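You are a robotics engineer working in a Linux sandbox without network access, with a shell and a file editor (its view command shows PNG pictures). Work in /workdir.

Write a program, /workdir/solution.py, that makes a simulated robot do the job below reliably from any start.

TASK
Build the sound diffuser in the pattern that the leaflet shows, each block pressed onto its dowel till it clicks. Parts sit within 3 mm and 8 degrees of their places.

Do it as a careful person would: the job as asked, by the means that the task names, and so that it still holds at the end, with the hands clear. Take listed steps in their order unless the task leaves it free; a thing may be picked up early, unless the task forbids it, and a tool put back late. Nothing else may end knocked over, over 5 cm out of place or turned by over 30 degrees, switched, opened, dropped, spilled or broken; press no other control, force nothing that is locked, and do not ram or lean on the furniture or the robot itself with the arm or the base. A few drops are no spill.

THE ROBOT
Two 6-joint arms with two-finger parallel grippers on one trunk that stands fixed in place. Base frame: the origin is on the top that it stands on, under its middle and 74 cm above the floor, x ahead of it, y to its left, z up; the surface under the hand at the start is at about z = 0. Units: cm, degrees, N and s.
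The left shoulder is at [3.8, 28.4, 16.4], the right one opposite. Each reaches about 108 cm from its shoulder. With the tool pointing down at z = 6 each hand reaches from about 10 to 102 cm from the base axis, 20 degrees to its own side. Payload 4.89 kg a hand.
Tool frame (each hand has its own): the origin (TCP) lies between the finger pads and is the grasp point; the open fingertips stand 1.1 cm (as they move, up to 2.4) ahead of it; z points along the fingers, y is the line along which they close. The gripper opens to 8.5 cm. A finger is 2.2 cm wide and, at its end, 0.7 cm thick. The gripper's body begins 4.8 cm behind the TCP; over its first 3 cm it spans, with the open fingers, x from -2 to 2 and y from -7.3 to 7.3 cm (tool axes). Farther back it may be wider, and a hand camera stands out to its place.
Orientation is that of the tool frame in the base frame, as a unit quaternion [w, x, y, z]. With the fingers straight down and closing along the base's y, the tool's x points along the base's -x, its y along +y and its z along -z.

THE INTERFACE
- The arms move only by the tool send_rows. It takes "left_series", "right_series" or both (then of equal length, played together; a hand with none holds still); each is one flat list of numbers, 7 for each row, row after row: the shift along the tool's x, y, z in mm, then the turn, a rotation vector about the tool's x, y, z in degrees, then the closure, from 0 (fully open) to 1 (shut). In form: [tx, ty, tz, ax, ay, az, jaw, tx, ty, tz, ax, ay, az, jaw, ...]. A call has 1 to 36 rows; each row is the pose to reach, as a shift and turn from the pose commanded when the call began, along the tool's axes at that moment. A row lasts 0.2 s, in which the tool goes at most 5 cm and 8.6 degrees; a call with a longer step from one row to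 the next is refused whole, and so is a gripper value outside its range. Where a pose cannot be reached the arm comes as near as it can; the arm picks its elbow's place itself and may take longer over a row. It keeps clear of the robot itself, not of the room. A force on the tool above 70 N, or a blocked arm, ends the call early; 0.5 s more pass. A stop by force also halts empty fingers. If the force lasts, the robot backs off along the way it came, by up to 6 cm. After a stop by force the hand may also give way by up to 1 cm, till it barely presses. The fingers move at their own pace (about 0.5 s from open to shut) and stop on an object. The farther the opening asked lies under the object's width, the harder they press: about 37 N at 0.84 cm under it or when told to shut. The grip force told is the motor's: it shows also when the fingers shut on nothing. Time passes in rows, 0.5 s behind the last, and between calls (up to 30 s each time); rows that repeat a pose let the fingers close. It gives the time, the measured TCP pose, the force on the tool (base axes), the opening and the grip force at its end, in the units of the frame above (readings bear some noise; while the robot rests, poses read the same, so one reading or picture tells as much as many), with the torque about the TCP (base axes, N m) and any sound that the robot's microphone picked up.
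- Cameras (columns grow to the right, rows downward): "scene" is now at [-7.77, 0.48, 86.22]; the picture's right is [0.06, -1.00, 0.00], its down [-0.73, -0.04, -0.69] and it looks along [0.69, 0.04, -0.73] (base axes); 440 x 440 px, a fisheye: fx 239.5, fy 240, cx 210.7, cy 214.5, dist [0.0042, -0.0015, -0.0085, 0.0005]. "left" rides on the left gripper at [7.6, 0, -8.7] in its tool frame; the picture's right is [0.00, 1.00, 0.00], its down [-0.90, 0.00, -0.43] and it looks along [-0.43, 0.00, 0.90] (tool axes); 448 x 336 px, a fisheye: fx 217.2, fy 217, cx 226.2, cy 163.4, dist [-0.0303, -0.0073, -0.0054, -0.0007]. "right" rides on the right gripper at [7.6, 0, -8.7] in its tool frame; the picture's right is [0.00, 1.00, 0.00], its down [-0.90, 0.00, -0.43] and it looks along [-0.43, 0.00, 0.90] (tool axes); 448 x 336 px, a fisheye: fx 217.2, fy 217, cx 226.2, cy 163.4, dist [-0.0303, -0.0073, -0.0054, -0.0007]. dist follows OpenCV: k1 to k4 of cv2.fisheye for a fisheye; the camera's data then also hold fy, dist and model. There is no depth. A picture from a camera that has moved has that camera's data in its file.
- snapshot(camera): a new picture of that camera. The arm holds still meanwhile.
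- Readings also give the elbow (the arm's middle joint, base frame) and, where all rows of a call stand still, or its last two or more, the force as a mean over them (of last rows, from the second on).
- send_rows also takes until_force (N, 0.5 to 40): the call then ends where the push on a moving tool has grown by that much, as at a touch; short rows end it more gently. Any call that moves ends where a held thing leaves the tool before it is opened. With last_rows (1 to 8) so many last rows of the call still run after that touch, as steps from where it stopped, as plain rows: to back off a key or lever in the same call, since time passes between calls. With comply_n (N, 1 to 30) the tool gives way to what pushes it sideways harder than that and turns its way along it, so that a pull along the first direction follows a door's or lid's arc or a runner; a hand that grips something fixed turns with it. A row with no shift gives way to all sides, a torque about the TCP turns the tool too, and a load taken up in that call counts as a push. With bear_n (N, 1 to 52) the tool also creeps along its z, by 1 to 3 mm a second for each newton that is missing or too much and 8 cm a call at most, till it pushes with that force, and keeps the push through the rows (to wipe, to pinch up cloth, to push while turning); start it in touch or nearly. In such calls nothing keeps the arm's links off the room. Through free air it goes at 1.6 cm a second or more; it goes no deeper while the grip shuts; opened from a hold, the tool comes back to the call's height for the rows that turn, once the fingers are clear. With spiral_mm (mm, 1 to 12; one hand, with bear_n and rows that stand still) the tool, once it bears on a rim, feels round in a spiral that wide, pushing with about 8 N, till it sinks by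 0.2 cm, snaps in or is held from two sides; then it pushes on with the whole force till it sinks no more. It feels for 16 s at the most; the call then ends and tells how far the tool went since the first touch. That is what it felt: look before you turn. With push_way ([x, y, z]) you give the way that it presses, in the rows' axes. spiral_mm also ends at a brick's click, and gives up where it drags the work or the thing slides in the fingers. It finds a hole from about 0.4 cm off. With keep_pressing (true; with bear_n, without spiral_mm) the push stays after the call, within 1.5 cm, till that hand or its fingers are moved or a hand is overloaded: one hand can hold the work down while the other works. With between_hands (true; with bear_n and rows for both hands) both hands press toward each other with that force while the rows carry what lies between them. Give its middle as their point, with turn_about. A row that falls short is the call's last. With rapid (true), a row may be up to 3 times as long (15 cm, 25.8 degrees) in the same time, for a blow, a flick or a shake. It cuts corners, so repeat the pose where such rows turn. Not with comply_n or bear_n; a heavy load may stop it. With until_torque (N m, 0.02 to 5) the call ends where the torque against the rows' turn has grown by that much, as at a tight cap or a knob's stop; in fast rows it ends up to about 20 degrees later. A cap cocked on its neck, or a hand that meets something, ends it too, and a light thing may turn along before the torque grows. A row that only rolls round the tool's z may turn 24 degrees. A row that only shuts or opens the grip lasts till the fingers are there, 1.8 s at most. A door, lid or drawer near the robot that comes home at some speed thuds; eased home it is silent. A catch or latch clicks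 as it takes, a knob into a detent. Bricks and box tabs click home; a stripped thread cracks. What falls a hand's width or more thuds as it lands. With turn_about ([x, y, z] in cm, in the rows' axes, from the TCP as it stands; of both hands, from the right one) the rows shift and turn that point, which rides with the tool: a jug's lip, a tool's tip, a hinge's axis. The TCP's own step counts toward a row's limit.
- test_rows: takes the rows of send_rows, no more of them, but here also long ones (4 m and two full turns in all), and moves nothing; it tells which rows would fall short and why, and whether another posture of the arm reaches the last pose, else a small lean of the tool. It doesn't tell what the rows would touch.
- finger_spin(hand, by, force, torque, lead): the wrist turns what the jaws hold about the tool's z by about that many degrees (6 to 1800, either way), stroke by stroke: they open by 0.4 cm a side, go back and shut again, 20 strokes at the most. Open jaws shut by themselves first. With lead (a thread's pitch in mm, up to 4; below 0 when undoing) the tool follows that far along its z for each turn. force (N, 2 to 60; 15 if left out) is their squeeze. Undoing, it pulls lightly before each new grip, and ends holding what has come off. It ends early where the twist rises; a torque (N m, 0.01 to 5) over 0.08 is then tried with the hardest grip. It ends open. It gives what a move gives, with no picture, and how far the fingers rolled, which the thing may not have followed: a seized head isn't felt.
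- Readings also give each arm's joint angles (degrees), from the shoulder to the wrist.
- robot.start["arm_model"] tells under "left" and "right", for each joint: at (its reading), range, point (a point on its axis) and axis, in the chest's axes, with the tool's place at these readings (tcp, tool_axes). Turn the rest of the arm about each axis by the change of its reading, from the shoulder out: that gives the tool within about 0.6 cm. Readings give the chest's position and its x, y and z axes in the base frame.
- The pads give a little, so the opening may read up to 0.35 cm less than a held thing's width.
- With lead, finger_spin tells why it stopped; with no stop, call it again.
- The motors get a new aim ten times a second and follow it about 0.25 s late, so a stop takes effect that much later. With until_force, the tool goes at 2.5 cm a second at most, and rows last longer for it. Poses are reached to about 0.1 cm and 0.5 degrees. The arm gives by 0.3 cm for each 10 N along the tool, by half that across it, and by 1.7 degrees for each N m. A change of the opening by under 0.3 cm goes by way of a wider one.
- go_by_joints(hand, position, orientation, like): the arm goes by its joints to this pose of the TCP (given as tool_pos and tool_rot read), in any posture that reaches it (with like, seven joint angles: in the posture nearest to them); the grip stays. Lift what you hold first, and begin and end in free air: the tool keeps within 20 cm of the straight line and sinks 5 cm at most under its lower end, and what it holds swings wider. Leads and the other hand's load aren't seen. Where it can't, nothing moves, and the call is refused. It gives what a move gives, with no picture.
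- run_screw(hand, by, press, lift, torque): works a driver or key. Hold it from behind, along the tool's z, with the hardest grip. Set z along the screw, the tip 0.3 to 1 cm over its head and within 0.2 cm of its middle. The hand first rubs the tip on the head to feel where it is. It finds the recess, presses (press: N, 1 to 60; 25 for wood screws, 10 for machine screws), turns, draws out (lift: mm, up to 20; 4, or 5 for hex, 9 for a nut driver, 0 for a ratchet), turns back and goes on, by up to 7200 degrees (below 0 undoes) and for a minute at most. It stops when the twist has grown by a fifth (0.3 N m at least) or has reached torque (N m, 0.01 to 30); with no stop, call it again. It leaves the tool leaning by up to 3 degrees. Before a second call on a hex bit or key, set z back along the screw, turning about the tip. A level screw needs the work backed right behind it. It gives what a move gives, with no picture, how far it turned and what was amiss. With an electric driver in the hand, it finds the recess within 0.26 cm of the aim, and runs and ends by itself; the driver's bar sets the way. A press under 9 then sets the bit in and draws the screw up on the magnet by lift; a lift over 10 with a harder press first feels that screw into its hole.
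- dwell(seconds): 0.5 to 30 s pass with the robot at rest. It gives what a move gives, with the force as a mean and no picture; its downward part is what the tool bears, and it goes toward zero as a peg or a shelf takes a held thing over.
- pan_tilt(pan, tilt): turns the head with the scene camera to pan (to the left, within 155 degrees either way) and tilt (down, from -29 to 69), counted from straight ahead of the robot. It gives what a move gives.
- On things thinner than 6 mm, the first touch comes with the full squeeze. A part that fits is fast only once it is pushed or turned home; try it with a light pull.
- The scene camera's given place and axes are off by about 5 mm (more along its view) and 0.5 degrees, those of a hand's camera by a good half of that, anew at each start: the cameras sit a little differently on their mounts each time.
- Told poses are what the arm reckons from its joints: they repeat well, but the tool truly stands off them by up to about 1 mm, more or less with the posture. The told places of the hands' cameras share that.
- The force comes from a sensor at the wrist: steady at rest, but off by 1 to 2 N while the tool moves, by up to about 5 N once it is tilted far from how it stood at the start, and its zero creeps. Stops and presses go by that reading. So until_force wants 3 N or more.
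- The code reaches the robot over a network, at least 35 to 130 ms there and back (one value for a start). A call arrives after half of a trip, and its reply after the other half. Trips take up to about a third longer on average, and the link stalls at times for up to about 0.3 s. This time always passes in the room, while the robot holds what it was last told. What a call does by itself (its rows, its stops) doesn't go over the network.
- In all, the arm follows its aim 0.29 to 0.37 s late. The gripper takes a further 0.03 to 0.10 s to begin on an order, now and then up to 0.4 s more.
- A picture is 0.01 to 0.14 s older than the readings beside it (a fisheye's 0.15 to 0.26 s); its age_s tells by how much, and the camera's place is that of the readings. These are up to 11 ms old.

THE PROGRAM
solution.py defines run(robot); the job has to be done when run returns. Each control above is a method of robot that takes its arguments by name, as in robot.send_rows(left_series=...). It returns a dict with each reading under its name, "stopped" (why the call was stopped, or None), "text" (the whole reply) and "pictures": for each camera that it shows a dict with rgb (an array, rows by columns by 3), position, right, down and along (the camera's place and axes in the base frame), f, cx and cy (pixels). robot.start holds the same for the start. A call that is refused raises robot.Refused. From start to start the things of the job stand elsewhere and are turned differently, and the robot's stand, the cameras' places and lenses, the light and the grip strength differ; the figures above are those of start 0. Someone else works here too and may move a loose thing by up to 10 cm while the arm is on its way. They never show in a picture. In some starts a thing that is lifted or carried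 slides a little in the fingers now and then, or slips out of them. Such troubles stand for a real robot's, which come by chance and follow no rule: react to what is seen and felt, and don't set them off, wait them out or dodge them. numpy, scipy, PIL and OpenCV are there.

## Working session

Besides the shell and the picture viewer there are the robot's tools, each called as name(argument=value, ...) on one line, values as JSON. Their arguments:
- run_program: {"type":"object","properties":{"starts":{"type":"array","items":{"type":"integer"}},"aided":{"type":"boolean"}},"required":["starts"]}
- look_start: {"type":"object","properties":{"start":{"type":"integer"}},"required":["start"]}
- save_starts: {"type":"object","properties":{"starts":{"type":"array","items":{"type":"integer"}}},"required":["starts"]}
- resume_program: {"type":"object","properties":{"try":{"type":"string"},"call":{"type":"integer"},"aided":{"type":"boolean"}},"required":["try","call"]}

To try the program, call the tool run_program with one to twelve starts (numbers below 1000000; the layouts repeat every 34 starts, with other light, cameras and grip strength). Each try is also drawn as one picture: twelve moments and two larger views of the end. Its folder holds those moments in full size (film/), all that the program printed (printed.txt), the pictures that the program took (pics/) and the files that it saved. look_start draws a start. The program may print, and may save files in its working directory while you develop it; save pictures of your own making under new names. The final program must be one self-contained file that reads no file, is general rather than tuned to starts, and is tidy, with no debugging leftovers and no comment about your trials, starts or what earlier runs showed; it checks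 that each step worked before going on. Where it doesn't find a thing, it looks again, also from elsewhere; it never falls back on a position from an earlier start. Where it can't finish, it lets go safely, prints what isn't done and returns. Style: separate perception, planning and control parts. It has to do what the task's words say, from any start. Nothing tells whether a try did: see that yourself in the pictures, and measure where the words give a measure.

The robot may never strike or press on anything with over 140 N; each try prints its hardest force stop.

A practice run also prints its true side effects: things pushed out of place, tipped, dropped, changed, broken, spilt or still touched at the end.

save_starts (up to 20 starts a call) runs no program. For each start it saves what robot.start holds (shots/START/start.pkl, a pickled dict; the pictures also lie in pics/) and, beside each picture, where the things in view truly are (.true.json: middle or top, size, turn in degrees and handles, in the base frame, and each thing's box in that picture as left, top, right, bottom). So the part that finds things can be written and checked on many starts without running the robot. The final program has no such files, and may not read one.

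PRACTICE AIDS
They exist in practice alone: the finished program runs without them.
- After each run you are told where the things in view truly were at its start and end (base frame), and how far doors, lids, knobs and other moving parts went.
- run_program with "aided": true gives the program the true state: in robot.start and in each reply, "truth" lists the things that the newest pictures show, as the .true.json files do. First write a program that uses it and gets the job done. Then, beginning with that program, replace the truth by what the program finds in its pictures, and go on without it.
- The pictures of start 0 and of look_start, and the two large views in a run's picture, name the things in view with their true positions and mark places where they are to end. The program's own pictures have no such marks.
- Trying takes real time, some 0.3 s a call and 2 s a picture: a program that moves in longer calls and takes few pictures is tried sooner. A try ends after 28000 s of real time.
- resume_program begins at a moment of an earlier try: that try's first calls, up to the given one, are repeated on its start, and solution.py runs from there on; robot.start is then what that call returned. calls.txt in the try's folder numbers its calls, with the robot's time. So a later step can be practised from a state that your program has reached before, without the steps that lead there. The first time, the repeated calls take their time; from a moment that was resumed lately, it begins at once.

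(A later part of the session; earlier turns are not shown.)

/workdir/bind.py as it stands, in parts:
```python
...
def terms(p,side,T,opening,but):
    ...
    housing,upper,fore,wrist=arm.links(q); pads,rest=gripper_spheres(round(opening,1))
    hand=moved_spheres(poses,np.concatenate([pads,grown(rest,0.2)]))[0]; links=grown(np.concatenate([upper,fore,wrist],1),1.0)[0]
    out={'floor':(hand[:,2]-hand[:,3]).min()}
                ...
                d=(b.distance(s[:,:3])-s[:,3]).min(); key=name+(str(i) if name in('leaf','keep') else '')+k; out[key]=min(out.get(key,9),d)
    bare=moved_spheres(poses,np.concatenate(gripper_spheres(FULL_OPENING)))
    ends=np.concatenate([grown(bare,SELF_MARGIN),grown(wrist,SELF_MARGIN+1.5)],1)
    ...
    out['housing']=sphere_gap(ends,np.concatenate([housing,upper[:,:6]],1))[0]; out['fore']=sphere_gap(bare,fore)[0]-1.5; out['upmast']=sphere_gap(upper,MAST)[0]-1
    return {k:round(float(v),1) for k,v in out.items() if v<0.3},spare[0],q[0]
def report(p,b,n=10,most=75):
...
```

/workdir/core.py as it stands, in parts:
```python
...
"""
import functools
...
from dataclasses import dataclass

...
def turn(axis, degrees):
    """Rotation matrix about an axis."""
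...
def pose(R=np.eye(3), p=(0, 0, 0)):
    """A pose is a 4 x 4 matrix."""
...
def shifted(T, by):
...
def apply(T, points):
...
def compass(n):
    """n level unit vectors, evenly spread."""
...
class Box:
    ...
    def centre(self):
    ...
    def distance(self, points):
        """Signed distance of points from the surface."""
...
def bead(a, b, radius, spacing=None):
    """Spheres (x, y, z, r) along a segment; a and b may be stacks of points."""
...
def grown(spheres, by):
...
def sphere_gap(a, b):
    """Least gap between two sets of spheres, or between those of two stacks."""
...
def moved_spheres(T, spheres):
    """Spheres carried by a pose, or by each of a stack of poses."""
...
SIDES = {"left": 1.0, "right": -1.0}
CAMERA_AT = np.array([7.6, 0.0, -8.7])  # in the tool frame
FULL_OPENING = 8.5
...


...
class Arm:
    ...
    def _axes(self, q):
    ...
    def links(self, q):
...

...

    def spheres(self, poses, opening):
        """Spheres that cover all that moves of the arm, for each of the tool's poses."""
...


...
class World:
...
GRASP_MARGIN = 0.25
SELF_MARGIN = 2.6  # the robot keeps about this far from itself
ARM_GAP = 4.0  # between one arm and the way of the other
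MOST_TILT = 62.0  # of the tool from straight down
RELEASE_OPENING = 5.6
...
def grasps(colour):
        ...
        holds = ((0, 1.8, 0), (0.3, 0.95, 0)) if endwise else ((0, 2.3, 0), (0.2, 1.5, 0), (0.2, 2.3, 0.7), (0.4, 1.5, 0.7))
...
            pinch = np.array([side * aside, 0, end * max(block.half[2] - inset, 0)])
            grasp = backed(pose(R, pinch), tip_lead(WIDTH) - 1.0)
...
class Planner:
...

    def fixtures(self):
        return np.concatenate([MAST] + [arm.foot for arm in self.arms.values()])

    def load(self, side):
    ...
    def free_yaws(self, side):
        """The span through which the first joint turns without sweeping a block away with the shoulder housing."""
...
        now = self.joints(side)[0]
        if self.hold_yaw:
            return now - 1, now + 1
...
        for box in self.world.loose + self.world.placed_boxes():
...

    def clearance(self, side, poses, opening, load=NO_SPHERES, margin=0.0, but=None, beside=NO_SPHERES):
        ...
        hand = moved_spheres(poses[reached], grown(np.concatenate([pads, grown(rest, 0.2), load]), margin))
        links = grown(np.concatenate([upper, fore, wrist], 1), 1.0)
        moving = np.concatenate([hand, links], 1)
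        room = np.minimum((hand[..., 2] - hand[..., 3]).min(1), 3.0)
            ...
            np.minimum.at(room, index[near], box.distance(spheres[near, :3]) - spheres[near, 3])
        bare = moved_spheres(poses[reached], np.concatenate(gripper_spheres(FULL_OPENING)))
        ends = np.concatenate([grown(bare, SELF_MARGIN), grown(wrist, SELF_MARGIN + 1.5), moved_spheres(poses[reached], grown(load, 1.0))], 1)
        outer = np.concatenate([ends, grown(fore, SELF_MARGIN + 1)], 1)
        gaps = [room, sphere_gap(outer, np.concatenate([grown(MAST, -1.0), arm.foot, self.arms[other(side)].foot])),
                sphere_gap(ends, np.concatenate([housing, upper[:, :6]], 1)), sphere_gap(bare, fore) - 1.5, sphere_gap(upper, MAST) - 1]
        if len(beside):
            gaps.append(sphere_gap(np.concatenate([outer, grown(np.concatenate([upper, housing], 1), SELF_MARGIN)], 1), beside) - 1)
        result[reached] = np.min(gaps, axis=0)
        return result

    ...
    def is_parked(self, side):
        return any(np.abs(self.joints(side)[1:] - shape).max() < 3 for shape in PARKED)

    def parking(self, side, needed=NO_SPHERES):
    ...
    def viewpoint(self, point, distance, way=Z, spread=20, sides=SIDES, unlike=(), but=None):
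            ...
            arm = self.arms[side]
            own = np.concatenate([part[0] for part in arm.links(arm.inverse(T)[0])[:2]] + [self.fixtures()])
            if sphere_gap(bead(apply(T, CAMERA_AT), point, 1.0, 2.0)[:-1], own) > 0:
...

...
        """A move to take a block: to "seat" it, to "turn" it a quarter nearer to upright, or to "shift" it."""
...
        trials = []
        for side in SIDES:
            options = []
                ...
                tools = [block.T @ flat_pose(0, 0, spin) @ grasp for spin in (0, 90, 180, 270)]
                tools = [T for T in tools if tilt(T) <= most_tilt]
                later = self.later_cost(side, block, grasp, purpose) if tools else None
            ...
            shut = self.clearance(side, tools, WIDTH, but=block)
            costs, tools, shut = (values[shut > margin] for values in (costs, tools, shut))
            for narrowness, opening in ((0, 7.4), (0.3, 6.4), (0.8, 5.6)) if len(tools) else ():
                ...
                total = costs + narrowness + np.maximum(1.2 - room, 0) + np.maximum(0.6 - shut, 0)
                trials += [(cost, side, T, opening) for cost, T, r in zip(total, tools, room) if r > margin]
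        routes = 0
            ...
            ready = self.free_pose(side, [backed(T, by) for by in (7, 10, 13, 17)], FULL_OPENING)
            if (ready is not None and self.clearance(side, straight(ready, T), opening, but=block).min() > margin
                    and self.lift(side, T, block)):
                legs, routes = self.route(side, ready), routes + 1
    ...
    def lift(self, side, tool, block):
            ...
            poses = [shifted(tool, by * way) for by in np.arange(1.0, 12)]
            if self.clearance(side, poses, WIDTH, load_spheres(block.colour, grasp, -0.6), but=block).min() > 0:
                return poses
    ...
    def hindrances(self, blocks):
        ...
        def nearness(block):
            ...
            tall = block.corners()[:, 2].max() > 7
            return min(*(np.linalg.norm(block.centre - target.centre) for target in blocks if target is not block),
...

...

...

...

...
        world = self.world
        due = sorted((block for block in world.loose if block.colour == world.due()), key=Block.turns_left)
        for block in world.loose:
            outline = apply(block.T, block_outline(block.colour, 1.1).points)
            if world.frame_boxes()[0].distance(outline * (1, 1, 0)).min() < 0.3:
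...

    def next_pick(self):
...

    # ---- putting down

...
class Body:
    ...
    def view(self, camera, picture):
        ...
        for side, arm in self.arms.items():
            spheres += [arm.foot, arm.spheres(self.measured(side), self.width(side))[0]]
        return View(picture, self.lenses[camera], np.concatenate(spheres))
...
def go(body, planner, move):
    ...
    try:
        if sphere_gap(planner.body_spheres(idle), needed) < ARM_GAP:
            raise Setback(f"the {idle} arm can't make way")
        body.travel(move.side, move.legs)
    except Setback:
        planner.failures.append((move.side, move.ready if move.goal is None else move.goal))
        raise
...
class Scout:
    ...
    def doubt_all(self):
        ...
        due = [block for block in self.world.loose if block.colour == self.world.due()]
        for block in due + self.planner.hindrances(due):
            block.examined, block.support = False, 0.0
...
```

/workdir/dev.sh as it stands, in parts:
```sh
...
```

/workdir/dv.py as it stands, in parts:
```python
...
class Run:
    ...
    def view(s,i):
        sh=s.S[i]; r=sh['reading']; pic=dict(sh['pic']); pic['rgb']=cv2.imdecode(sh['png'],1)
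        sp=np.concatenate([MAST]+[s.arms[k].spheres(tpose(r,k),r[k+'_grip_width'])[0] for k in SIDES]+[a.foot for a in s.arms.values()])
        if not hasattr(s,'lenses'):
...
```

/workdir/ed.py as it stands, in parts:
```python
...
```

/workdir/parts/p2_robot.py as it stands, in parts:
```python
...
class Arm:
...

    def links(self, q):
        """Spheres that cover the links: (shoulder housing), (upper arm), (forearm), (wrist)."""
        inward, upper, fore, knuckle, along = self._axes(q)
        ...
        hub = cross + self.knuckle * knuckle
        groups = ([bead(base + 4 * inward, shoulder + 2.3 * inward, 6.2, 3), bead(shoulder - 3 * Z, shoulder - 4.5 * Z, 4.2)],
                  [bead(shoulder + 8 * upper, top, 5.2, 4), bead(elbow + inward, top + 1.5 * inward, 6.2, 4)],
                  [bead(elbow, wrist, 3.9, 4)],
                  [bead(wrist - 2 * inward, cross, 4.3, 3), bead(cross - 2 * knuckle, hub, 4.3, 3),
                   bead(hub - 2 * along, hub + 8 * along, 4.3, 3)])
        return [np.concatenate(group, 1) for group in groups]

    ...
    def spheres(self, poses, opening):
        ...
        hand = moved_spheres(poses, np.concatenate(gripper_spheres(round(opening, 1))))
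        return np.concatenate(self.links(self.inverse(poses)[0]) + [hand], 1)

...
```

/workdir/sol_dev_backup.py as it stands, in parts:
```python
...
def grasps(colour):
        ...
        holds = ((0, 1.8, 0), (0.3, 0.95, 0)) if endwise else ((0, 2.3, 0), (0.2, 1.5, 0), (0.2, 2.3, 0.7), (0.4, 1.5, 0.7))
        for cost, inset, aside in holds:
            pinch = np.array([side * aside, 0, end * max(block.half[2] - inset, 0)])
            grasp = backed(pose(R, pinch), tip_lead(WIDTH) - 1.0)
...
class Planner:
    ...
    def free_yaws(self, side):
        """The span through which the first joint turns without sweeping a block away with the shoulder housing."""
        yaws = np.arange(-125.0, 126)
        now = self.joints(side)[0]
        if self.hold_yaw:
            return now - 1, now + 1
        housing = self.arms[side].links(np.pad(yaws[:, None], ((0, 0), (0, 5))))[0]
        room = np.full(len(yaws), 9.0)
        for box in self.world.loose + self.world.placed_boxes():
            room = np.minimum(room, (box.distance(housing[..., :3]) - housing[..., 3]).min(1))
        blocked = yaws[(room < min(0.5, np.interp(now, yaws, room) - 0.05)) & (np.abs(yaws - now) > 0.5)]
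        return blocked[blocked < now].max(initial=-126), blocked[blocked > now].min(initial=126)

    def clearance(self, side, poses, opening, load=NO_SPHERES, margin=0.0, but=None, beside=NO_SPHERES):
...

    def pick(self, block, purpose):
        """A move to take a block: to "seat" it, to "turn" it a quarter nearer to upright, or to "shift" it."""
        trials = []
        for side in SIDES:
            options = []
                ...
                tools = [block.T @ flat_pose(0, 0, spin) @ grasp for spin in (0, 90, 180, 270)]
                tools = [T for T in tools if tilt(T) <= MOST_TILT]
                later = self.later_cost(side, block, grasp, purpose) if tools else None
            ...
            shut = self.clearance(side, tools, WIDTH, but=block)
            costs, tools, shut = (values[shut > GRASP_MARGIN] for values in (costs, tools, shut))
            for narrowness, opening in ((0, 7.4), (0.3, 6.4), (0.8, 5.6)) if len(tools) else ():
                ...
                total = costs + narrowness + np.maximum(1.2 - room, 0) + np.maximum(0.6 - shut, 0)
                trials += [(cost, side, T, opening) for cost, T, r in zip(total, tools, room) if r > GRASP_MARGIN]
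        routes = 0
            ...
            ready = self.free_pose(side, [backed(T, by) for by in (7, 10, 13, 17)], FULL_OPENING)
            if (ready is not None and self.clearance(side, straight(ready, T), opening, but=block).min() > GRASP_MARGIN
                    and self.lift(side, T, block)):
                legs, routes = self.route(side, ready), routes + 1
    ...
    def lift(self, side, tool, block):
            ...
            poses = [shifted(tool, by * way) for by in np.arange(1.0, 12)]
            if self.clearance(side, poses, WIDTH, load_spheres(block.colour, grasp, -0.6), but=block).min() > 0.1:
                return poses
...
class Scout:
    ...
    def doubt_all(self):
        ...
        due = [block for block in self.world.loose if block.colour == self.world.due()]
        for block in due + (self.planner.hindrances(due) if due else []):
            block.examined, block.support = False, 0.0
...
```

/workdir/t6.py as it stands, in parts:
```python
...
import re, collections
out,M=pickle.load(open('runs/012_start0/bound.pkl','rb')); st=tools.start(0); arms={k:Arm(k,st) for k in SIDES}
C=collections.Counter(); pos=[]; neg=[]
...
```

```bash
cd /workdir && python3 - <<'E'
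from ed import sub
sub('p2','''    def spheres(self, poses, opening):''','''    def shoulder_ball(self, yaws):
        """Where the shoulder's bulk lies for each angle of the first joint; it reaches down to the taller blocks."""
        return self.base + self.shoulder_offset * self._axes(np.pad(yaws[:, None], ((0, 0), (0, 5))))[0]

    def spheres(self, poses, opening):''')
sub('p2','''FULL_OPENING = 8.5
''','''FULL_OPENING = 8.5
SHOULDER_RADIUS = 8.65
''')
sub('p5','''        yaws = np.arange(-125.0, 126)
''','''        yaws = np.arange(-140.0, 141)
''')
sub('p5','''        housing = self.arms[side].links(np.pad(yaws[:, None], ((0, 0), (0, 5))))[0]
        room = np.full(len(yaws), 9.0)
        for box in self.world.loose + self.world.placed_boxes():
            room = np.minimum(room, (box.distance(housing[..., :3]) - housing[..., 3]).min(1))
        blocked = yaws[(room < min(0.5, np.interp(now, yaws, room) - 0.05)) & (np.abs(yaws - now) > 0.5)]
        return blocked[blocked < now].max(initial=-126), blocked[blocked > now].min(initial=126)
''','''        ball, room = self.arms[side].shoulder_ball(yaws), np.full(len(yaws), 9.0)
        for box in self.world.loose + self.world.placed_boxes():
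            room = np.minimum(room, box.distance(ball) - SHOULDER_RADIUS)
        blocked = yaws[(room < min(0.4, np.interp(now, yaws, room) - 0.05)) & (np.abs(yaws - now) > 0.5)]
        return blocked[blocked < now].max(initial=yaws[0]), blocked[blocked > now].min(initial=yaws[-1])
''')
sub('p5','''        for cost, inset, aside in holds:
''','''        for cost, inset, aside in holds + (((0.5, 0.85, 0), (0.6, 0.85, 0.7)) if colour == "cream" else ()):
''')
sub('p5','''    def pick(self, block, purpose):
        """A move to take a block: to "seat" it, to "turn" it a quarter nearer to upright, or to "shift" it."""
        trials = []
''','''    def pick(self, block, purpose, tight=False):
        """A move to take a block: to "seat" it, to "turn" it a quarter nearer to upright, or to "shift" it."""
        margin, most_tilt = (0.0, MOST_TILT + 8) if tight else (GRASP_MARGIN, MOST_TILT)
        trials = []
''')
sub('p5','if tilt(T) <= MOST_TILT]','if tilt(T) <= most_tilt]')
sub('p5','values[shut > GRASP_MARGIN]','values[shut > margin]')
sub('p5','zip(total, tools, room) if r > GRASP_MARGIN]','zip(total, tools, room) if r > margin]')
sub('p5','opening, but=block).min() > GRASP_MARGIN\n','opening, but=block).min() > margin\n')
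sub('p5','load_spheres(block.colour, grasp, -0.6), but=block).min() > 0.1:','load_spheres(block.colour, grasp, -0.6), but=block).min() > 0:')
s=open('parts/p5_planning.py').read()
a=s.index('    def next_pick(self):'); b=s.index('    # ---- putting down')
s=s[:a]+'''    def advance(self, block, tight=False):
        """A move that brings a block of the due colour nearer to its dowel, if only to a roomier spot."""
        return (self.pick(block, "turn" if block.turns_left() else "seat", tight)
                or (block.moves < 2 and (tight or not block.turns_left()) and self.pick(block, "shift", tight)))

    def frees(self, blocks, due):
        """Whether a due block could be taken if these blocks were gone."""
        loose, self.world.loose = self.world.loose, [block for block in self.world.loose if block not in blocks]
        freed = any(self.advance(block, tight=True) for block in due if block not in blocks)
        self.world.loose = loose
        return freed

    def picks(self):
        """Tries at a next move, the best first: off the frame, the colour that is due, then what is in its way."""
        world = self.world
        due = sorted((block for block in world.loose if block.colour == world.due()), key=Block.turns_left)
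        for block in world.loose:
            outline = apply(block.T, block_outline(block.colour, 1.1).points)
            if world.frame_boxes()[0].distance(outline * (1, 1, 0)).min() < 0.3:
                yield (block in due and self.advance(block)) or self.pick(block, "shift") or self.pick(block, "shift", True)
        yield from (self.advance(block) for block in due)
        hindrances = [block for block in self.hindrances(due) if block.moves < MOST_MOVES]
        yield from (self.advance(block, tight=True) for block in due)
        for count in (1, 2, 3, len(hindrances)):
            for group in itertools.combinations(hindrances[:len(hindrances) if count > 3 else 8 - count], count):
                if self.frees(group, due):
                    yield from (self.pick(block, "shift", tight) for tight in (False, True) for block in group)
        yield from (self.pick(block, "shift", True) for block in due + hindrances if block.moves < (MOST_MOVES if block in due else 1))

    def next_pick(self):
        return next(filter(None, self.picks()), None)

'''+s[b:]
open('parts/p5_planning.py','w').write(s)
sub('p5','''            return min(*(np.linalg.norm(block.centre - target.centre) for target in blocks if target is not block),
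                       self.world.frame_boxes()[0].distance(block.centre) + 2, to_base - 12 if tall else 99)

        return sorted((block for block in self.world.loose if nearness(block) < 16), key=nearness)
''','''            return min(*(np.linalg.norm(block.centre - target.centre) for target in blocks if target is not block),
                       self.world.frame_boxes()[0].distance(block.centre) + 2, to_base - 10 if tall else 99)

        return sorted((block for block in self.world.loose if blocks and nearness(block) < 16), key=nearness)
''')
sub('p7','due + (self.planner.hindrances(due) if due else [])','due + self.planner.hindrances(due)')
sub('p0','import functools\n','import functools\nimport itertools\n')
E
./dev.sh; cat > fuzz.py <<'E'
"""Planner-only simulation of the job on surveyed worlds, with random moves and drops."""
import os; os.environ['OMP_NUM_THREADS']='1'; os.environ['OPENBLAS_NUM_THREADS']='1'
from dv import *
import core, collections, traceback
class FBody(Body):
    def __init__(s, arms, hands):
        s.arms, s.hands, s.jaws, s.clicked, s.reading = arms, hands, dict.fromkeys(SIDES, 0.0), False, {'stopped': None}
    def measured(s, side): return s.hands[side].T
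    def width(s, side): return s.hands[side].opening
    def send(s, side, poses, **o): s.hands[side].T = poses[-1]; return True
    def follow(s, side, legs, stride=4.6, **o): s.hands[side].T = legs[-1][-1]; return True
    def holds_block(s, side): return s.jaws[side] == 1
    def look(s, c): return None
    def feel(s, side, poses, force, stride=0.5):
        if force == 4: s.hands[side].T = shifted(poses[-1], 1.6 * Z); return True
        if force == 12: s.hands[side].T = shifted(poses[-1], 0.7 * Z); s.clicked = True; return True
        s.hands[side].T = poses[-1]; return False
class FScout(Scout):
    def survey(s): pass
    def find_blocks(s): pass
    def review(s, *a): pass
    def track_held(s, *a): pass
    def track_block(s, b, v):
        if not b.ends_known and b.turns_left() == 1 and s.rng.random() < 0.5: b.turn_ends()
        b.ends_known = True
    def seek_hole(s, b): b.ends_sought = True; s.track_block(b, None)
core.track_frame = lambda v, w, o=(): w.frame
def place(w, p, b, rng, near, radius, lying):
    others = [x for x in w.loose if x is not b] + w.frame_boxes() + w.placed_boxes() + w.leaflet_boxes()
    for _ in range(300):
        c = near[:2] + radius * rng.uniform(0.2, 1) * compass(360)[rng.integers(360)][:2]
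        R = turn(Z, rng.uniform(0, 360)) @ (b.T[:3, :3] if lying is None else lying)
        if np.abs(R[2]).max() < 0.99: R = turn(Z, rng.uniform(0, 360))
        e = np.abs(R) @ b.half; T = pose(R, (*c, e[2])); pts = apply(T, block_outline(b.colour, 1.1).points)
        on = [(Box(x.T, (*BOARD_SIZE[:2], 99)).distance(pts) < 0) for x in w.boards]
        if any(0 < o.mean() < 0.7 for o in on): continue
        if any(o.any() for o in on): T[2, 3] += 1.1; pts = pts + 1.1 * Z
        if not (12 < c[0] < 64 and w.desk[0] + 5 < c[1] < w.desk[1] - 5): continue
        if min(x.distance(pts).min() for x in others) < 0.3: continue
        if sphere_gap(np.column_stack([pts, 0 * pts[:, 0]]), np.concatenate([p.fixtures()] + [p.body_spheres(k) for k in SIDES])) < 1: continue
        if any(Box(T, 2 * b.half).distance(a.shoulder_ball(p.joints(k)[:1]))[0] < 8.7 for k, a in p.arms.items()): continue
        b.T = T; return
def first_index(R): return next(i for i, s in enumerate(R.S) if s['state']['pattern'])
def simulate(R, seed, verbose=False):
    rng = np.random.default_rng(seed); i = first_index(R); p = R.planner(i); w = p.world
    B = Builder.__new__(Builder); B.world, B.planner, B.body = w, p, FBody(p.arms, p.hands)
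    B.scout = FScout(B.body, p, w); B.scout.rng = rng; B.misses = B.fresh_looks = 0
    n = collections.Counter(); take = B.take; msgs = []
    def _take(m):
        n['take'] += 1
        if verbose: print('take', m.side, m.block.colour, m.block.centre, m.block.turns_left(), round(tilt(m.goal)))
        take(m)
        if seed and rng.random() < 0.12:
            h = p.hands[m.side]; b, h.block = h.block, None; B.body.grip(m.side, 8.5); h.T = shifted(h.T, max(0, 20 - h.T[2, 3]) * Z)
            place(w, p, b, rng, b.centre + rng.random() * (w.frame[:3, 3] - b.centre), 12, RESTING[rng.choice(4, p=(.15, .35, .35, .15))]); w.loose.append(b); b.moves = 0; n['drop'] += 1
        if n['take'] > 50: raise Stuck('loop')
    B.take = _take
    if seed:
        for k in rng.choice(len(w.loose), 3, replace=False): place(w, p, w.loose[k], rng, w.loose[k].centre, 10, None)
    core.print = lambda *a: msgs.append(' '.join(map(str, a))) or (verbose and print(*a))
    t = time.process_time(); why = ''
    try: B.build()
    except Stuck as e: why = str(e) + ' ' + '; '.join(f"{b.colour}{b.centre.round()}t{b.turns_left()}" for b in w.loose if b.colour == w.due())
    return B, f"placed {len(w.placed)} takes {n['take']} drops {n['drop']} setbacks {len(msgs)} cpu {time.process_time() - t:.0f} {why}"
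def worlds():
    best = {}
    for d in sorted(glob.glob('runs/*/dev.pkl')): best[int(d.split('start')[1].split('/')[0]) % 34] = d.split('/')[1]
    return best
def job(a):
    name, seeds = a; R = Run(name); out = []
    for s in seeds:
        try: out.append((name, s, simulate(R, s)[1]))
        except Exception: out.append((name, s, 'CRASH ' + traceback.format_exc()[-300:]))
    return out
if __name__ == '__main__':
    import multiprocessing as mp
    seeds = range(int(sys.argv[1]), int(sys.argv[2])); W = worlds()
    names = [W[int(k)] for k in sys.argv[3:]] or [W[k] for k in sorted(W)]
    tot = []
    with mp.Pool(2) as P:
        for out in P.imap(job, [(n, seeds) for n in names]):
            for name, s, r in out:
                f = r.split(); tot.append(f)
                if f[0] == 'CRASH' or f[1] != '12' or int(f[3]) - 2 * int(f[5]) > 20 or int(f[7]) > 3: print(name, s, r, flush=True)
    ok = [f for f in tot if f[1] == '12']; print(len(ok), 'of', len(tot), 'mean takes', np.mean([int(f[3]) for f in ok]).round(1), 'cpu', np.mean([int(f[9]) for f in ok]).round())
E
time python3 fuzz.py 0 1
```

```text
013_start1 0 placed 8 takes 11 drops 0 setbacks 0 cpu 15 no blue block can be found or reached blue[ 12. -30.   2.]t1
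013_start2 0 placed 5 takes 8 drops 0 setbacks 0 cpu 13 no orange block can be found or reached orange[ 15. -56.   2.]t1
014_start15 0 placed 11 takes 16 drops 0 setbacks 7 cpu 57 no black block can be found or reached black[46. 30.  3.]t1
013_start16 0 placed 11 takes 15 drops 0 setbacks 0 cpu 23 there is no room to put a block down 
17 of 21 mean takes 14.6 cpu 13.0
real	3m54.954s
user	5m27.263s
sys	0m4.246s
```

```bash
cd /workdir && cat > fz1.py <<'E'
from fuzz import *
import bind, why
R=Run(sys.argv[1]); v=len(sys.argv)>3
B,r=simulate(R,int(sys.argv[2]),v); p=B.planner; print(r); print(p.world.desk,p.world.frame[:2,3],p.world.sheet[:2,3],[p.free_yaws(s) for s in SIDES],[p.joints(s).round().tolist() for s in SIDES])
print([(b.colour,b.centre.round().tolist(),b.turns_left(),b.moves) for b in p.world.loose])
for b in p.world.loose:
    if b.colour==p.world.due(): print(b.colour,b.centre,b.T[:3,2]); why.why(p,b,'shift'); bind.report(p,b,6)
pickle.dump((p.world,p.hands),open('fz.pkl','wb'))
E
(python3 fz1.py 013_start1 0 > o1.txt 2>&1 & python3 fz1.py 013_start16 0 v > o2.txt 2>&1; wait); sed 's/np.float64//g' o1.txt | cut -c1-250; sed 's/np.float64//g' o2.txt | tail -8 | cut -c1-250; python3 fz1.py 014_start15 0 v | sed 's/np.float64//g'| tail -24 | cut -c1-250
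```

```text
placed 8 takes 11 drops 0 setbacks 0 cpu 16 no blue block can be found or reached blue[ 12. -30.   2.]t1
((-68.5), (48.5)) [24.63 -8.66] [ 52.8 -10.5] [((-140.0), (140.0)), ((-140.0), (140.0))] [[27.0, -25.0, 131.0, 106.0, 90.0, 27.0], [-15.0, -5.0, 60.0, 55.0, 90.0, 0.0]]
[('blue', [12.0, -30.0, 2.0], 1, 0), ('black', [45.0, -40.0, 6.0], 0, 0), ('black', [43.0, -27.0, 6.0], 0, 0), ('cream', [9.0, -33.0, 2.0], 1, 0), ('black', [26.0, 16.0, 6.0], 0, 1)]
blue [ 12.11 -30.49   2.25] [-0.86  0.52  0.  ]
left yaws ((-140.0), (140.0)) [ 27. -25. 131. 106.  90.  27.]
right yaws ((-140.0), (140.0)) [-15.  -5.  60.  55.  90.   0.]
[(('left', 'reach'), 8), (('left', 'shut', -2), 44), (('left', 'shut', -3), 16), (('right', 'reach'), 36), (('right', 'shut', -2), 12), (('right', 'shut', -3), 20)]
right 75 15 18 {'looseH': -1.2, 'foot': -1.3} [99.0, 21.0, 146.0, 99.0, 138.0, -17.0]
right 58 32 10 {'floor': -0.3, 'looseH': -1.3, 'foot': -1.5} [93.0, 2.0, 154.0, 114.0, 135.0, 142.0]
right 58 32 10 {'looseH': -1.3, 'foot': -1.5, 'fore': 0.2} [93.0, 2.0, 154.0, 114.0, 135.0, -38.0]
left 45 45 36 {'looseH': -1.3, 'foot': -1.6} [88.0, 43.0, 100.0, 171.0, 126.0, 48.0]
left 45 45 36 {'looseH': -1.3, 'foot': -1.6} [88.0, 43.0, 100.0, 171.0, 126.0, -132.0]
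right 75 15 17 {'looseH': -1.4, 'foot': -1.6} [97.0, 20.0, 147.0, 101.0, 139.0, -18.0]
take left blue [46.  26.   5.1] 0 0
take left black [34.29  9.4   6.35] 0 0
take right black [16.   -4.    2.25] 1 45
take right black [16.   -6.5   5.25] 0 0
take right black [ 63.28 -31.24   2.25] 1 45
placed 11 takes 15 drops 0 setbacks 0 cpu 24 there is no room to put a block down 
((-69.0), (48.0)) [36.07 -6.59] [56.1 -7.1] [((-140.0), (140.0)), ((-140.0), (140.0))] [[-15.0, -5.0, 60.0, 55.0, 90.0, 0.0], [-15.0, 9.0, 140.0, 189.0, 68.0, -24.0]]
[]
take left blue [62.02 30.49  2.25] 1 0
take left blue [48.5  29.5   3.35] 1 45
take left blue [48.5 29.5  5.1] 0 0
take right black [ 57.6  -28.75   5.25] 0 0
take right black [ 48.39 -22.62   6.35] 0 0
take right black [14.7  30.03  2.25] 1 15
Trying again: the right arm can't make way
Trying again: the right arm can't make way
Trying again: the right arm can't make way
take right black [46.   29.5   3.35] 1 15
take right black [46.   29.5   3.35] 1 15
placed 11 takes 16 drops 0 setbacks 7 cpu 59 no black block can be found or reached black[46. 30.  3.]t1
((-58.0), (59.0)) [29.91 -0.11] [57.6 -1.1] [((-140.0), (140.0)), ((-140.0), (140.0))] [[75.0, -10.0, 35.0, 25.0, 90.0, 0.0], [45.0, 65.0, 19.0, 73.0, 79.0, 44.0]]
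[('black', [46.0, 30.0, 3.0], 1, 3)]
black [46.   29.5   3.35] [-1.  0. -0.]
left yaws ((-140.0), (140.0)) [ 75. -10.  35.  25.  90.   0.]
right yaws ((-140.0), (140.0)) [45. 65. 19. 73. 79. 44.]
[(('left', 'OK'), 22), (('left', 'reach'), 42), (('left', 'shut', -1), 1), (('left', 'shut', -2), 3), (('right', 'OK'), 4), (('right', 'reach'), 24), (('right', 'route'), 32), (('right', 'shut', -1), 5), (('right', 'shut', 0), 3)]
left 15 75 15 {} [-2.0, 0.0, 149.0, 164.0, 90.0, -2.0]
left 15 75 14 {} [-2.0, -1.0, 150.0, 164.0, 90.0, -2.0]
left 15 75 16 {} [-2.0, -1.0, 148.0, 162.0, 90.0, -2.0]
left 15 75 15 {} [-2.0, -2.0, 149.0, 162.0, 90.0, -2.0]
left 0 90 30 {} [-1.0, 6.0, 134.0, 140.0, 90.0, -1.0]
left 0 90 31 {} [-1.0, 5.0, 133.0, 138.0, 90.0, -1.0]
```

```bash
cd /workdir && ls runs | cut -d_ -f1 | uniq -c | tr '\n' ' '; for d in runs/011_* runs/012_*; do echo $d; ls $d | tr '\n' ' '; done; f=$(ls -d runs/012_* | head -1); diff <(cat $f/solution.py) <(cat core.py) | grep '^<' | tail -42 | cut -c1-190; head -c 1500 $f/printed.txt
```

```text
      1 003       1 004       1 005       1 006       1 007      10 008       1 009       4 010       1 011       1 012       8 013      12 014       4 015 runs/011_start1
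calls.txt film film.png pics printed.txt solution.py runs/012_start0
bound.pkl calls.txt film film.png pics printed.txt solution.py <         if fit.support < 0.5:
<             raise Setback(f"a {block.colour} block isn't where it was")
<                 print(f"A {hand.block.colour} block has slipped out of the {side} hand.")
<             raise Stuck(f"no {self.world.due()} block can be found or reached")
<         touched = body.feel(side, [move.goal], 6)
<         if not touched:
<         if touched or not body.holds_block(side):
<         if not body.clicked and body.holds_block(side) and self.misses and height() < DOWEL_TOP - PLATE_TOP + 0.4:
<             body.search_hole(side)
<         self.world.placed[cell], hand.block = hand.block.colour, None
< 
< import pickle, time
< np.set_printoptions(precision=2, suppress=True, linewidth=200)
< def run(robot):
<     st = pickle.load(open('/workdir/shots/0/start.pkl','rb'))
<     arms = {s: Arm(s, st) for s in SIDES}
<     r = robot.dwell(seconds=0.5)
<     def meas(side):
<         w,x,y,z=r[side+'_tool_rot']; return pose(Rotation.from_quat([x,y,z,w]).as_matrix(),r[side+'_tool_pos'])
<     def test(side, poses):
<         rows=[]
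<         for T in poses:
<             s=inverse(meas(side))@T; rows+=[*(10*s[:3,3]),*rotvec(s[:3,:3]),0.0]
<         return robot.test_rows(**{side+'_series':[float(v) for v in rows]})['text']
<     rng=np.random.default_rng(0); out=[]; t0=time.time()
<     print(r['left_joint angles'], r['right_joint angles'])
<     while time.time()-t0<420:
<         side=rng.choice(list(SIDES)); arm=arms[side]; kind=rng.choice(['own','own','own','mast','other'])
<         c={'own':arm.base,'mast':np.zeros(3),'other':arms[other(side)].base}[kind]
<         az=rng.uniform(-100,100) if kind=='own' else rng.uniform(-80,80); rad=rng.uniform(7,28) if kind=='own' else rng.uniform(7,18)
<         p=c*(1,1,0)+rad*turn(Z,az)@X+rng.uniform(3,20)*Z
<         R=turn(turn(Z,rng.uniform(0,360))@X,rng.uniform(0,62))@turn(Z,rng.uniform(0,360))@DOWN
<         G=pose(R,p); q1,sp=arm.inverse(G)
<         if sp[0]<1 or abs(q1[0,0])>120: continue
<         q1=q1[0]; q0=arm.inverse(meas(side))[0][0]
<         qm=q1.copy(); qm[1]=max(q1[1],0); qm[2]=min(q1[2],100); qm[3]=q1[3]+(qm[1]+qm[2]-q1[1]-q1[2])
<         Q=np.concatenate([q0+np.linspace(0,1,9)[1:,None]*(qm-q0), qm+(1-np.linspace(1,0,29)[1:,None]**1.6)*(q1-qm)])
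<         P=arm.forward(Q)
<         try: txt=test(side,P)
<         except robot.Refused as e: txt='REFUSED '+str(e)
<         out.append((side,kind,Q,txt))
<     pickle.dump((out,{s:meas(s) for s in SIDES}),open('bound.pkl','wb')); print(len(out))
[9.2, -5.1, 0.0, 60.1, 55.1, 89.9, -0.2] [-4.7, -5.0, 0.0, 60.0, 55.0, 90.1, 0.0]
1326
```

```bash
cd /workdir && cat > selfc.py <<'E'
from dv import *
import re, collections
out,ms=pickle.load(open('runs/012_start0/bound.pkl','rb')); st=tools.start(0); arms={k:Arm(k,st) for k in SIDES}
S=[]
for side,kind,Q,txt in out:
    m=re.search(r"rows? (\d+)[^\n]*?would meet the robot's body",txt); first=re.search(r"rows? (\d+)",txt)
    if m and first.group(1)==m.group(1):
        k=int(m.group(1))-1
        if k>9: S.append((side,Q[k-1],Q[k]))
    elif not first: S.append((side,Q[-1],None))
def parts(side,q):
    a=arms[side]; q=q[None]; T=a.forward(q)[0]; h,u,f,w=[g[0] for g in a.links(q)]
    pads,rest=gripper_spheres(8.5); cam=rest[:,0]>4; body=(rest[:,2]<-10.5)&~cam
    A={'pads':moved_spheres(T,pads),'cam':moved_spheres(T,rest[cam]),'link':moved_spheres(T,rest[~cam&~body]),'body':moved_spheres(T,rest[body]),'wrist':w,'fore':f}
    B={'footlow':a.foot[:2],'foot':a.foot[2:],'ball':np.array([[*a.shoulder_ball(q[:,0])[0],8.65]]),'hous':h[:-2],'upper':u[:6],'mast':MAST,'ofoot':arms[other(side)].foot}
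    G={(i,j):float(sphere_gap(x,y)) for i,x in A.items() for j,y in B.items() if not(i=='fore' and j in('ball','hous','upper'))}
    G['upper','mast']=float(sphere_gap(u,MAST)); G['hand','fore']=float(sphere_gap(np.concatenate([A[k] for k in('pads','cam','link','body')]),f))
    return G
if __name__=='__main__':
    print(len(S),sum(s[2] is not None for s in S), collections.Counter(re.sub(r'\d+','N',t[3])[:70] for t in out).most_common(4))
    ok=[parts(s,a) for s,a,b in S]; bad=[parts(s,b) if b is not None else None for s,a,b in S]
    keys=list(ok[0]); O=np.array([[g[k] for k in keys] for g in ok]); Bd=np.array([[g[k] for k in keys] for g in bad if g])
    lo=np.percentile(O,0.3,axis=0)
    which=(Bd-lo).argmin(1)
    for i,k in enumerate(keys):
        v=Bd[which==i,i]
        if len(v)>2: print(k,'least ok %.1f'%O[:,i].min(),'n',len(v),'bad pct',np.percentile(v,[10,50,90,100]).round(1))
E
python3 selfc.py
```

```text
811 295 [('every row is in reach', 516), ('left hand would fall short: row N, N, N, N, N, N, N, N, N, N, N, N, N,', 290), ('right hand would fall short: row N, N, N, N, N, N, N, N, N, N, N, N, N', 281), ('right hand would fall short: row N, N, N, N, N, N, N (row N: the arm w', 17)]
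('pads', 'footlow') least ok 1.8 n 3 bad pct [1.4 1.7 1.7 1.7]
('pads', 'foot') least ok 1.1 n 13 bad pct [1.5 1.8 2.3 2.4]
('pads', 'ball') least ok -0.4 n 67 bad pct [-1.2 -0.5  0.   0.4]
('pads', 'hous') least ok 0.8 n 40 bad pct [0.1 1.  1.8 2.1]
('pads', 'upper') least ok 2.4 n 7 bad pct [1.5 2.3 2.7 3. ]
('pads', 'mast') least ok -3.5 n 4 bad pct [-2.2 -0.9  0.3  0.3]
('cam', 'foot') least ok 2.3 n 3 bad pct [1.5 1.5 1.7 1.7]
('cam', 'ball') least ok -0.8 n 11 bad pct [-1.4 -1.1 -0.8 -0.5]
('cam', 'hous') least ok 0.6 n 8 bad pct [0.1 0.6 1.  1. ]
('cam', 'upper') least ok 3.3 n 3 bad pct [2.6 3.4 3.4 3.4]
('cam', 'mast') least ok -4.6 n 5 bad pct [-2.7 -2.5 -1.9 -1.5]
('link', 'foot') least ok 1.7 n 15 bad pct [0.9 1.8 2.3 2.4]
('link', 'ball') least ok -0.5 n 49 bad pct [-0.7 -0.1  0.3  0.7]
('link', 'hous') least ok 0.5 n 5 bad pct [0.2 0.6 1.2 1.5]
('link', 'mast') least ok -4.2 n 5 bad pct [-3.3 -2.7 -2.3 -2.2]
('body', 'ball') least ok 2.2 n 4 bad pct [1.2 1.8 2.2 2.2]
('body', 'mast') least ok -1.8 n 9 bad pct [-2.2 -1.5 -0.8 -0.6]
('wrist', 'mast') least ok -5.4 n 7 bad pct [-5.7 -4.8 -4.1 -3.9]
('fore', 'foot') least ok 3.7 n 11 bad pct [2.9 3.4 3.6 3.6]
('fore', 'mast') least ok 1.5 n 6 bad pct [0.6 2.9 4.8 5. ]
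('upper', 'mast') least ok -4.8 n 3 bad pct [-5.1 -4.6 -4.5 -4.5]
```

```bash
cd /workdir && python3 - <<'E'
from ed import sub
sub('p2','''SHOULDER_RADIUS = 8.65
''','''SHOULDER_RADIUS = 8.65
BULK = (2.2, 3.4, 1.4, 1.0)  # by this much the shoulder, upper arm, forearm and wrist are stouter than they look
FOOT_BULK = 1.9
''')
sub('p2','''    def links(self, q):
        """Spheres that cover the links: (shoulder housing), (upper arm), (forearm), (wrist)."""''','''    def links(self, q, bulk=BULK):
        """Spheres that cover the links: (shoulder), (upper arm), (forearm), (wrist)."""''')
sub('p2','''[bead(base + 4 * inward, shoulder + 2.3 * inward, 6.2, 3), bead(shoulder - 3 * Z, shoulder - 4.5 * Z, 4.2)],
                  [bead(shoulder + 8 * upper, top, 5.2, 4), bead(elbow + inward, top + 1.5 * inward, 6.2, 4)],
                  [bead(elbow, wrist, 3.9, 4)],''','''[bead(base + 4 * inward, shoulder + 0.5 * inward, 6.2, 3)],
                  [bead(shoulder + 4 * upper, top, 5.2, 4)],
                  [bead(elbow, wrist, 3.9, 4), bead(elbow + inward, top + 1.5 * inward, 6.2, 4)],''')
sub('p2','''        return [np.concatenate(group, 1) for group in groups]''','''        return [grown(np.concatenate(group, 1), by) for group, by in zip(groups, bulk)]''')
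sub('p2','''    def spheres(self, poses, opening):''','''    def spheres(self, poses, opening, bulk=BULK):''')
sub('p2','self.links(self.inverse(poses)[0]) + [hand]','self.links(self.inverse(poses)[0], bulk) + [hand]')
sub('p6','arm.spheres(self.measured(side), self.width(side))[0]]','arm.spheres(self.measured(side), self.width(side), bulk=(1, 0, 0, 0))[0]]')
sub('dv.py',"r[k+'_grip_width'])[0]","r[k+'_grip_width'],(1,0,0,0))[0]")
sub('p5','''SELF_MARGIN = 2.6  # the robot keeps about this far from itself
ARM_GAP = 4.0  # between one arm and the way of the other
''','''SELF_MARGIN = 0.6  # the robot keeps about this far from itself
ARM_GAP = 1.5  # between one arm and the way of the other
''')
sub('p5','''        links = grown(np.concatenate([upper, fore, wrist], 1), 1.0)
''','''        links = grown(np.concatenate([upper[:, 1:], fore, wrist], 1), 0.3)
''')
sub('p5','''        bare = moved_spheres(poses[reached], np.concatenate(gripper_spheres(FULL_OPENING)))
        ends = np.concatenate([grown(bare, SELF_MARGIN), grown(wrist, SELF_MARGIN + 1.5), moved_spheres(poses[reached], grown(load, 1.0))], 1)
        outer = np.concatenate([ends, grown(fore, SELF_MARGIN + 1)], 1)
        gaps = [room, sphere_gap(outer, np.concatenate([grown(MAST, -1.0), arm.foot, self.arms[other(side)].foot])),
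                sphere_gap(ends, np.concatenate([housing, upper[:, :6]], 1)), sphere_gap(bare, fore) - 1.5, sphere_gap(upper, MAST) - 1]
        if len(beside):
            gaps.append(sphere_gap(np.concatenate([outer, grown(np.concatenate([upper, housing], 1), SELF_MARGIN)], 1), beside) - 1)
        result[reached] = np.min(gaps, axis=0)
''','''        bare = moved_spheres(poses[reached], np.concatenate([pads, rest]))
        ends = np.concatenate([bare, wrist, moved_spheres(poses[reached], load)], 1)
        outer = np.concatenate([ends, fore], 1)
        gaps = [sphere_gap(outer, self.fixtures(FOOT_BULK)), sphere_gap(ends, np.concatenate([housing, upper[:, :7]], 1)),
                sphere_gap(bare, fore) + 0.5, sphere_gap(upper, MAST) + 3.5]
        if len(beside):
            gaps.append(sphere_gap(np.concatenate([outer, upper, housing], 1), beside))
        result[reached] = np.minimum(room, np.min(gaps, axis=0) - SELF_MARGIN)
''')
sub('p5','''    def fixtures(self):
        return np.concatenate([MAST] + [arm.foot for arm in self.arms.values()])
''','''    def fixtures(self, bulk=0.0):
        return np.concatenate([grown(MAST, bulk / 2)] + [grown(arm.foot, bulk) for arm in self.arms.values()])
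''')
sub('p5','arm.links(arm.inverse(T)[0])[:2]]','arm.links(arm.inverse(T)[0], bulk=(1, 0))]')
sub('p5','''        return any(np.abs(self.joints(side)[1:] - shape).max() < 3 for shape in PARKED)
''','''        yaw, *rest = self.joints(side)
        return yaw < 20 and any(np.abs(np.subtract(rest, shape)).max() < 3 for shape in PARKED)
''')
sub('p6','''    try:
        if sphere_gap(planner.body_spheres(idle), needed) < ARM_GAP:
            raise Setback(f"the {idle} arm can't make way")
''','''    try:
        if sphere_gap(planner.body_spheres(idle), needed) < ARM_GAP:
            body.travel(move.side, planner.parking(move.side) or [])
            raise Setback(f"the {idle} arm can't make way")
''')
E
./dev.sh; sed -i 's/^def terms.*/&/' bind.py; python3 - <<'E'
import re
s=open('/workdir/bind.py').read()
a=s.index('    bare=moved'); b=s.index('    return {k:round')
s=s[:a]+'''    bare=moved_spheres(poses,np.concatenate([pads,rest])); ends=np.concatenate([bare,wrist],1)
    out['foot']=sphere_gap(ends,p.fixtures(FOOT_BULK))[0]-.6; out['forefoot']=sphere_gap(fore,p.fixtures(FOOT_BULK))[0]-.6
    out['housing']=sphere_gap(ends,np.concatenate([housing,upper[:,:7]],1))[0]-.6; out['fore']=sphere_gap(bare,fore)[0]-.1; out['upmast']=sphere_gap(upper,MAST)[0]+2.9
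'''+s[b:]
s=s.replace("grown(np.concatenate([upper,fore,wrist],1),1.0)","grown(np.concatenate([upper[:,1:],fore,wrist],1),0.3)")
open('/workdir/bind.py','w').write(s)
E
python3 - <<'E'
from selfc import *
from fuzz import *
w=World(); w.desk=(-500,500); w.sheet=sheet_pose(300,0,0)
hands={k:Hand(ms[k]) for k in SIDES}; p=Planner(arms,hands,w); p.hold_yaw=False
ok=np.array([p.clearance(s,arms[s].forward(a[None]),8.5)[0] for s,a,b in S]); bad=np.array([p.clearance(s,arms[s].forward(b[None]),8.5)[0] for s,a,b in S if b is not None])
print('robot refuses but model allows (>0.0, >0.25):',(bad>0).sum(),(bad>.25).sum(),len(bad),np.sort(bad)[-8:]); print('last ok rows', np.percentile(np.array([o for o,s in zip(ok,S) if s[2] is not None and o>-9]),[5,25,50,75,95]))
R=Run('013_start16'); B,r=simulate(R,0); print(r); p=B.planner
if p.hands['right'].block:
    h=p.hands['right']; T=h.T; print(T[:3,3],T[:3,2])
    for way in p.ways_out('right',T): print(way,p.clearance('right',[shifted(T,k*way) for k in range(0,12,2)],h.opening,p.load('right'),2.0), arms['right'].inverse(shifted(T,8*way))[1])
E
```

```text
robot refuses but model allows (>0.0, >0.25): 4 3 295 [-0.22 -0.22 -0.14 -0.1   0.2   0.32  0.62  1.36]
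last ok rows [-5.77 -1.6  -0.68 -0.11  0.45]
placed 11 takes 15 drops 0 setbacks 0 cpu 28 there is no room to put a block down 
[ 58.86 -32.61  14.12] [ 0.68  0.21 -0.71]
[0. 0. 1.] [-2.02 -2.34 -2.31 -1.96 -1.35 -0.45] [28.75]
[-0.37 -0.11  0.92] [-2.02 -2.14 -1.9  -0.49  0.92  2.47] [24.09]
[-0.68 -0.21  0.71] [-2.02 -1.96 -1.21  0.53  2.31  3.  ] [19.17]
[0.37 0.06 0.93] [-2.02 -1.92 -2.12 -2.52 -2.28 -2.38] [32.58]
[0.7  0.12 0.71] [-2.02 -2.24 -2.8  -3.02 -2.91 -2.26] [35.42]
```

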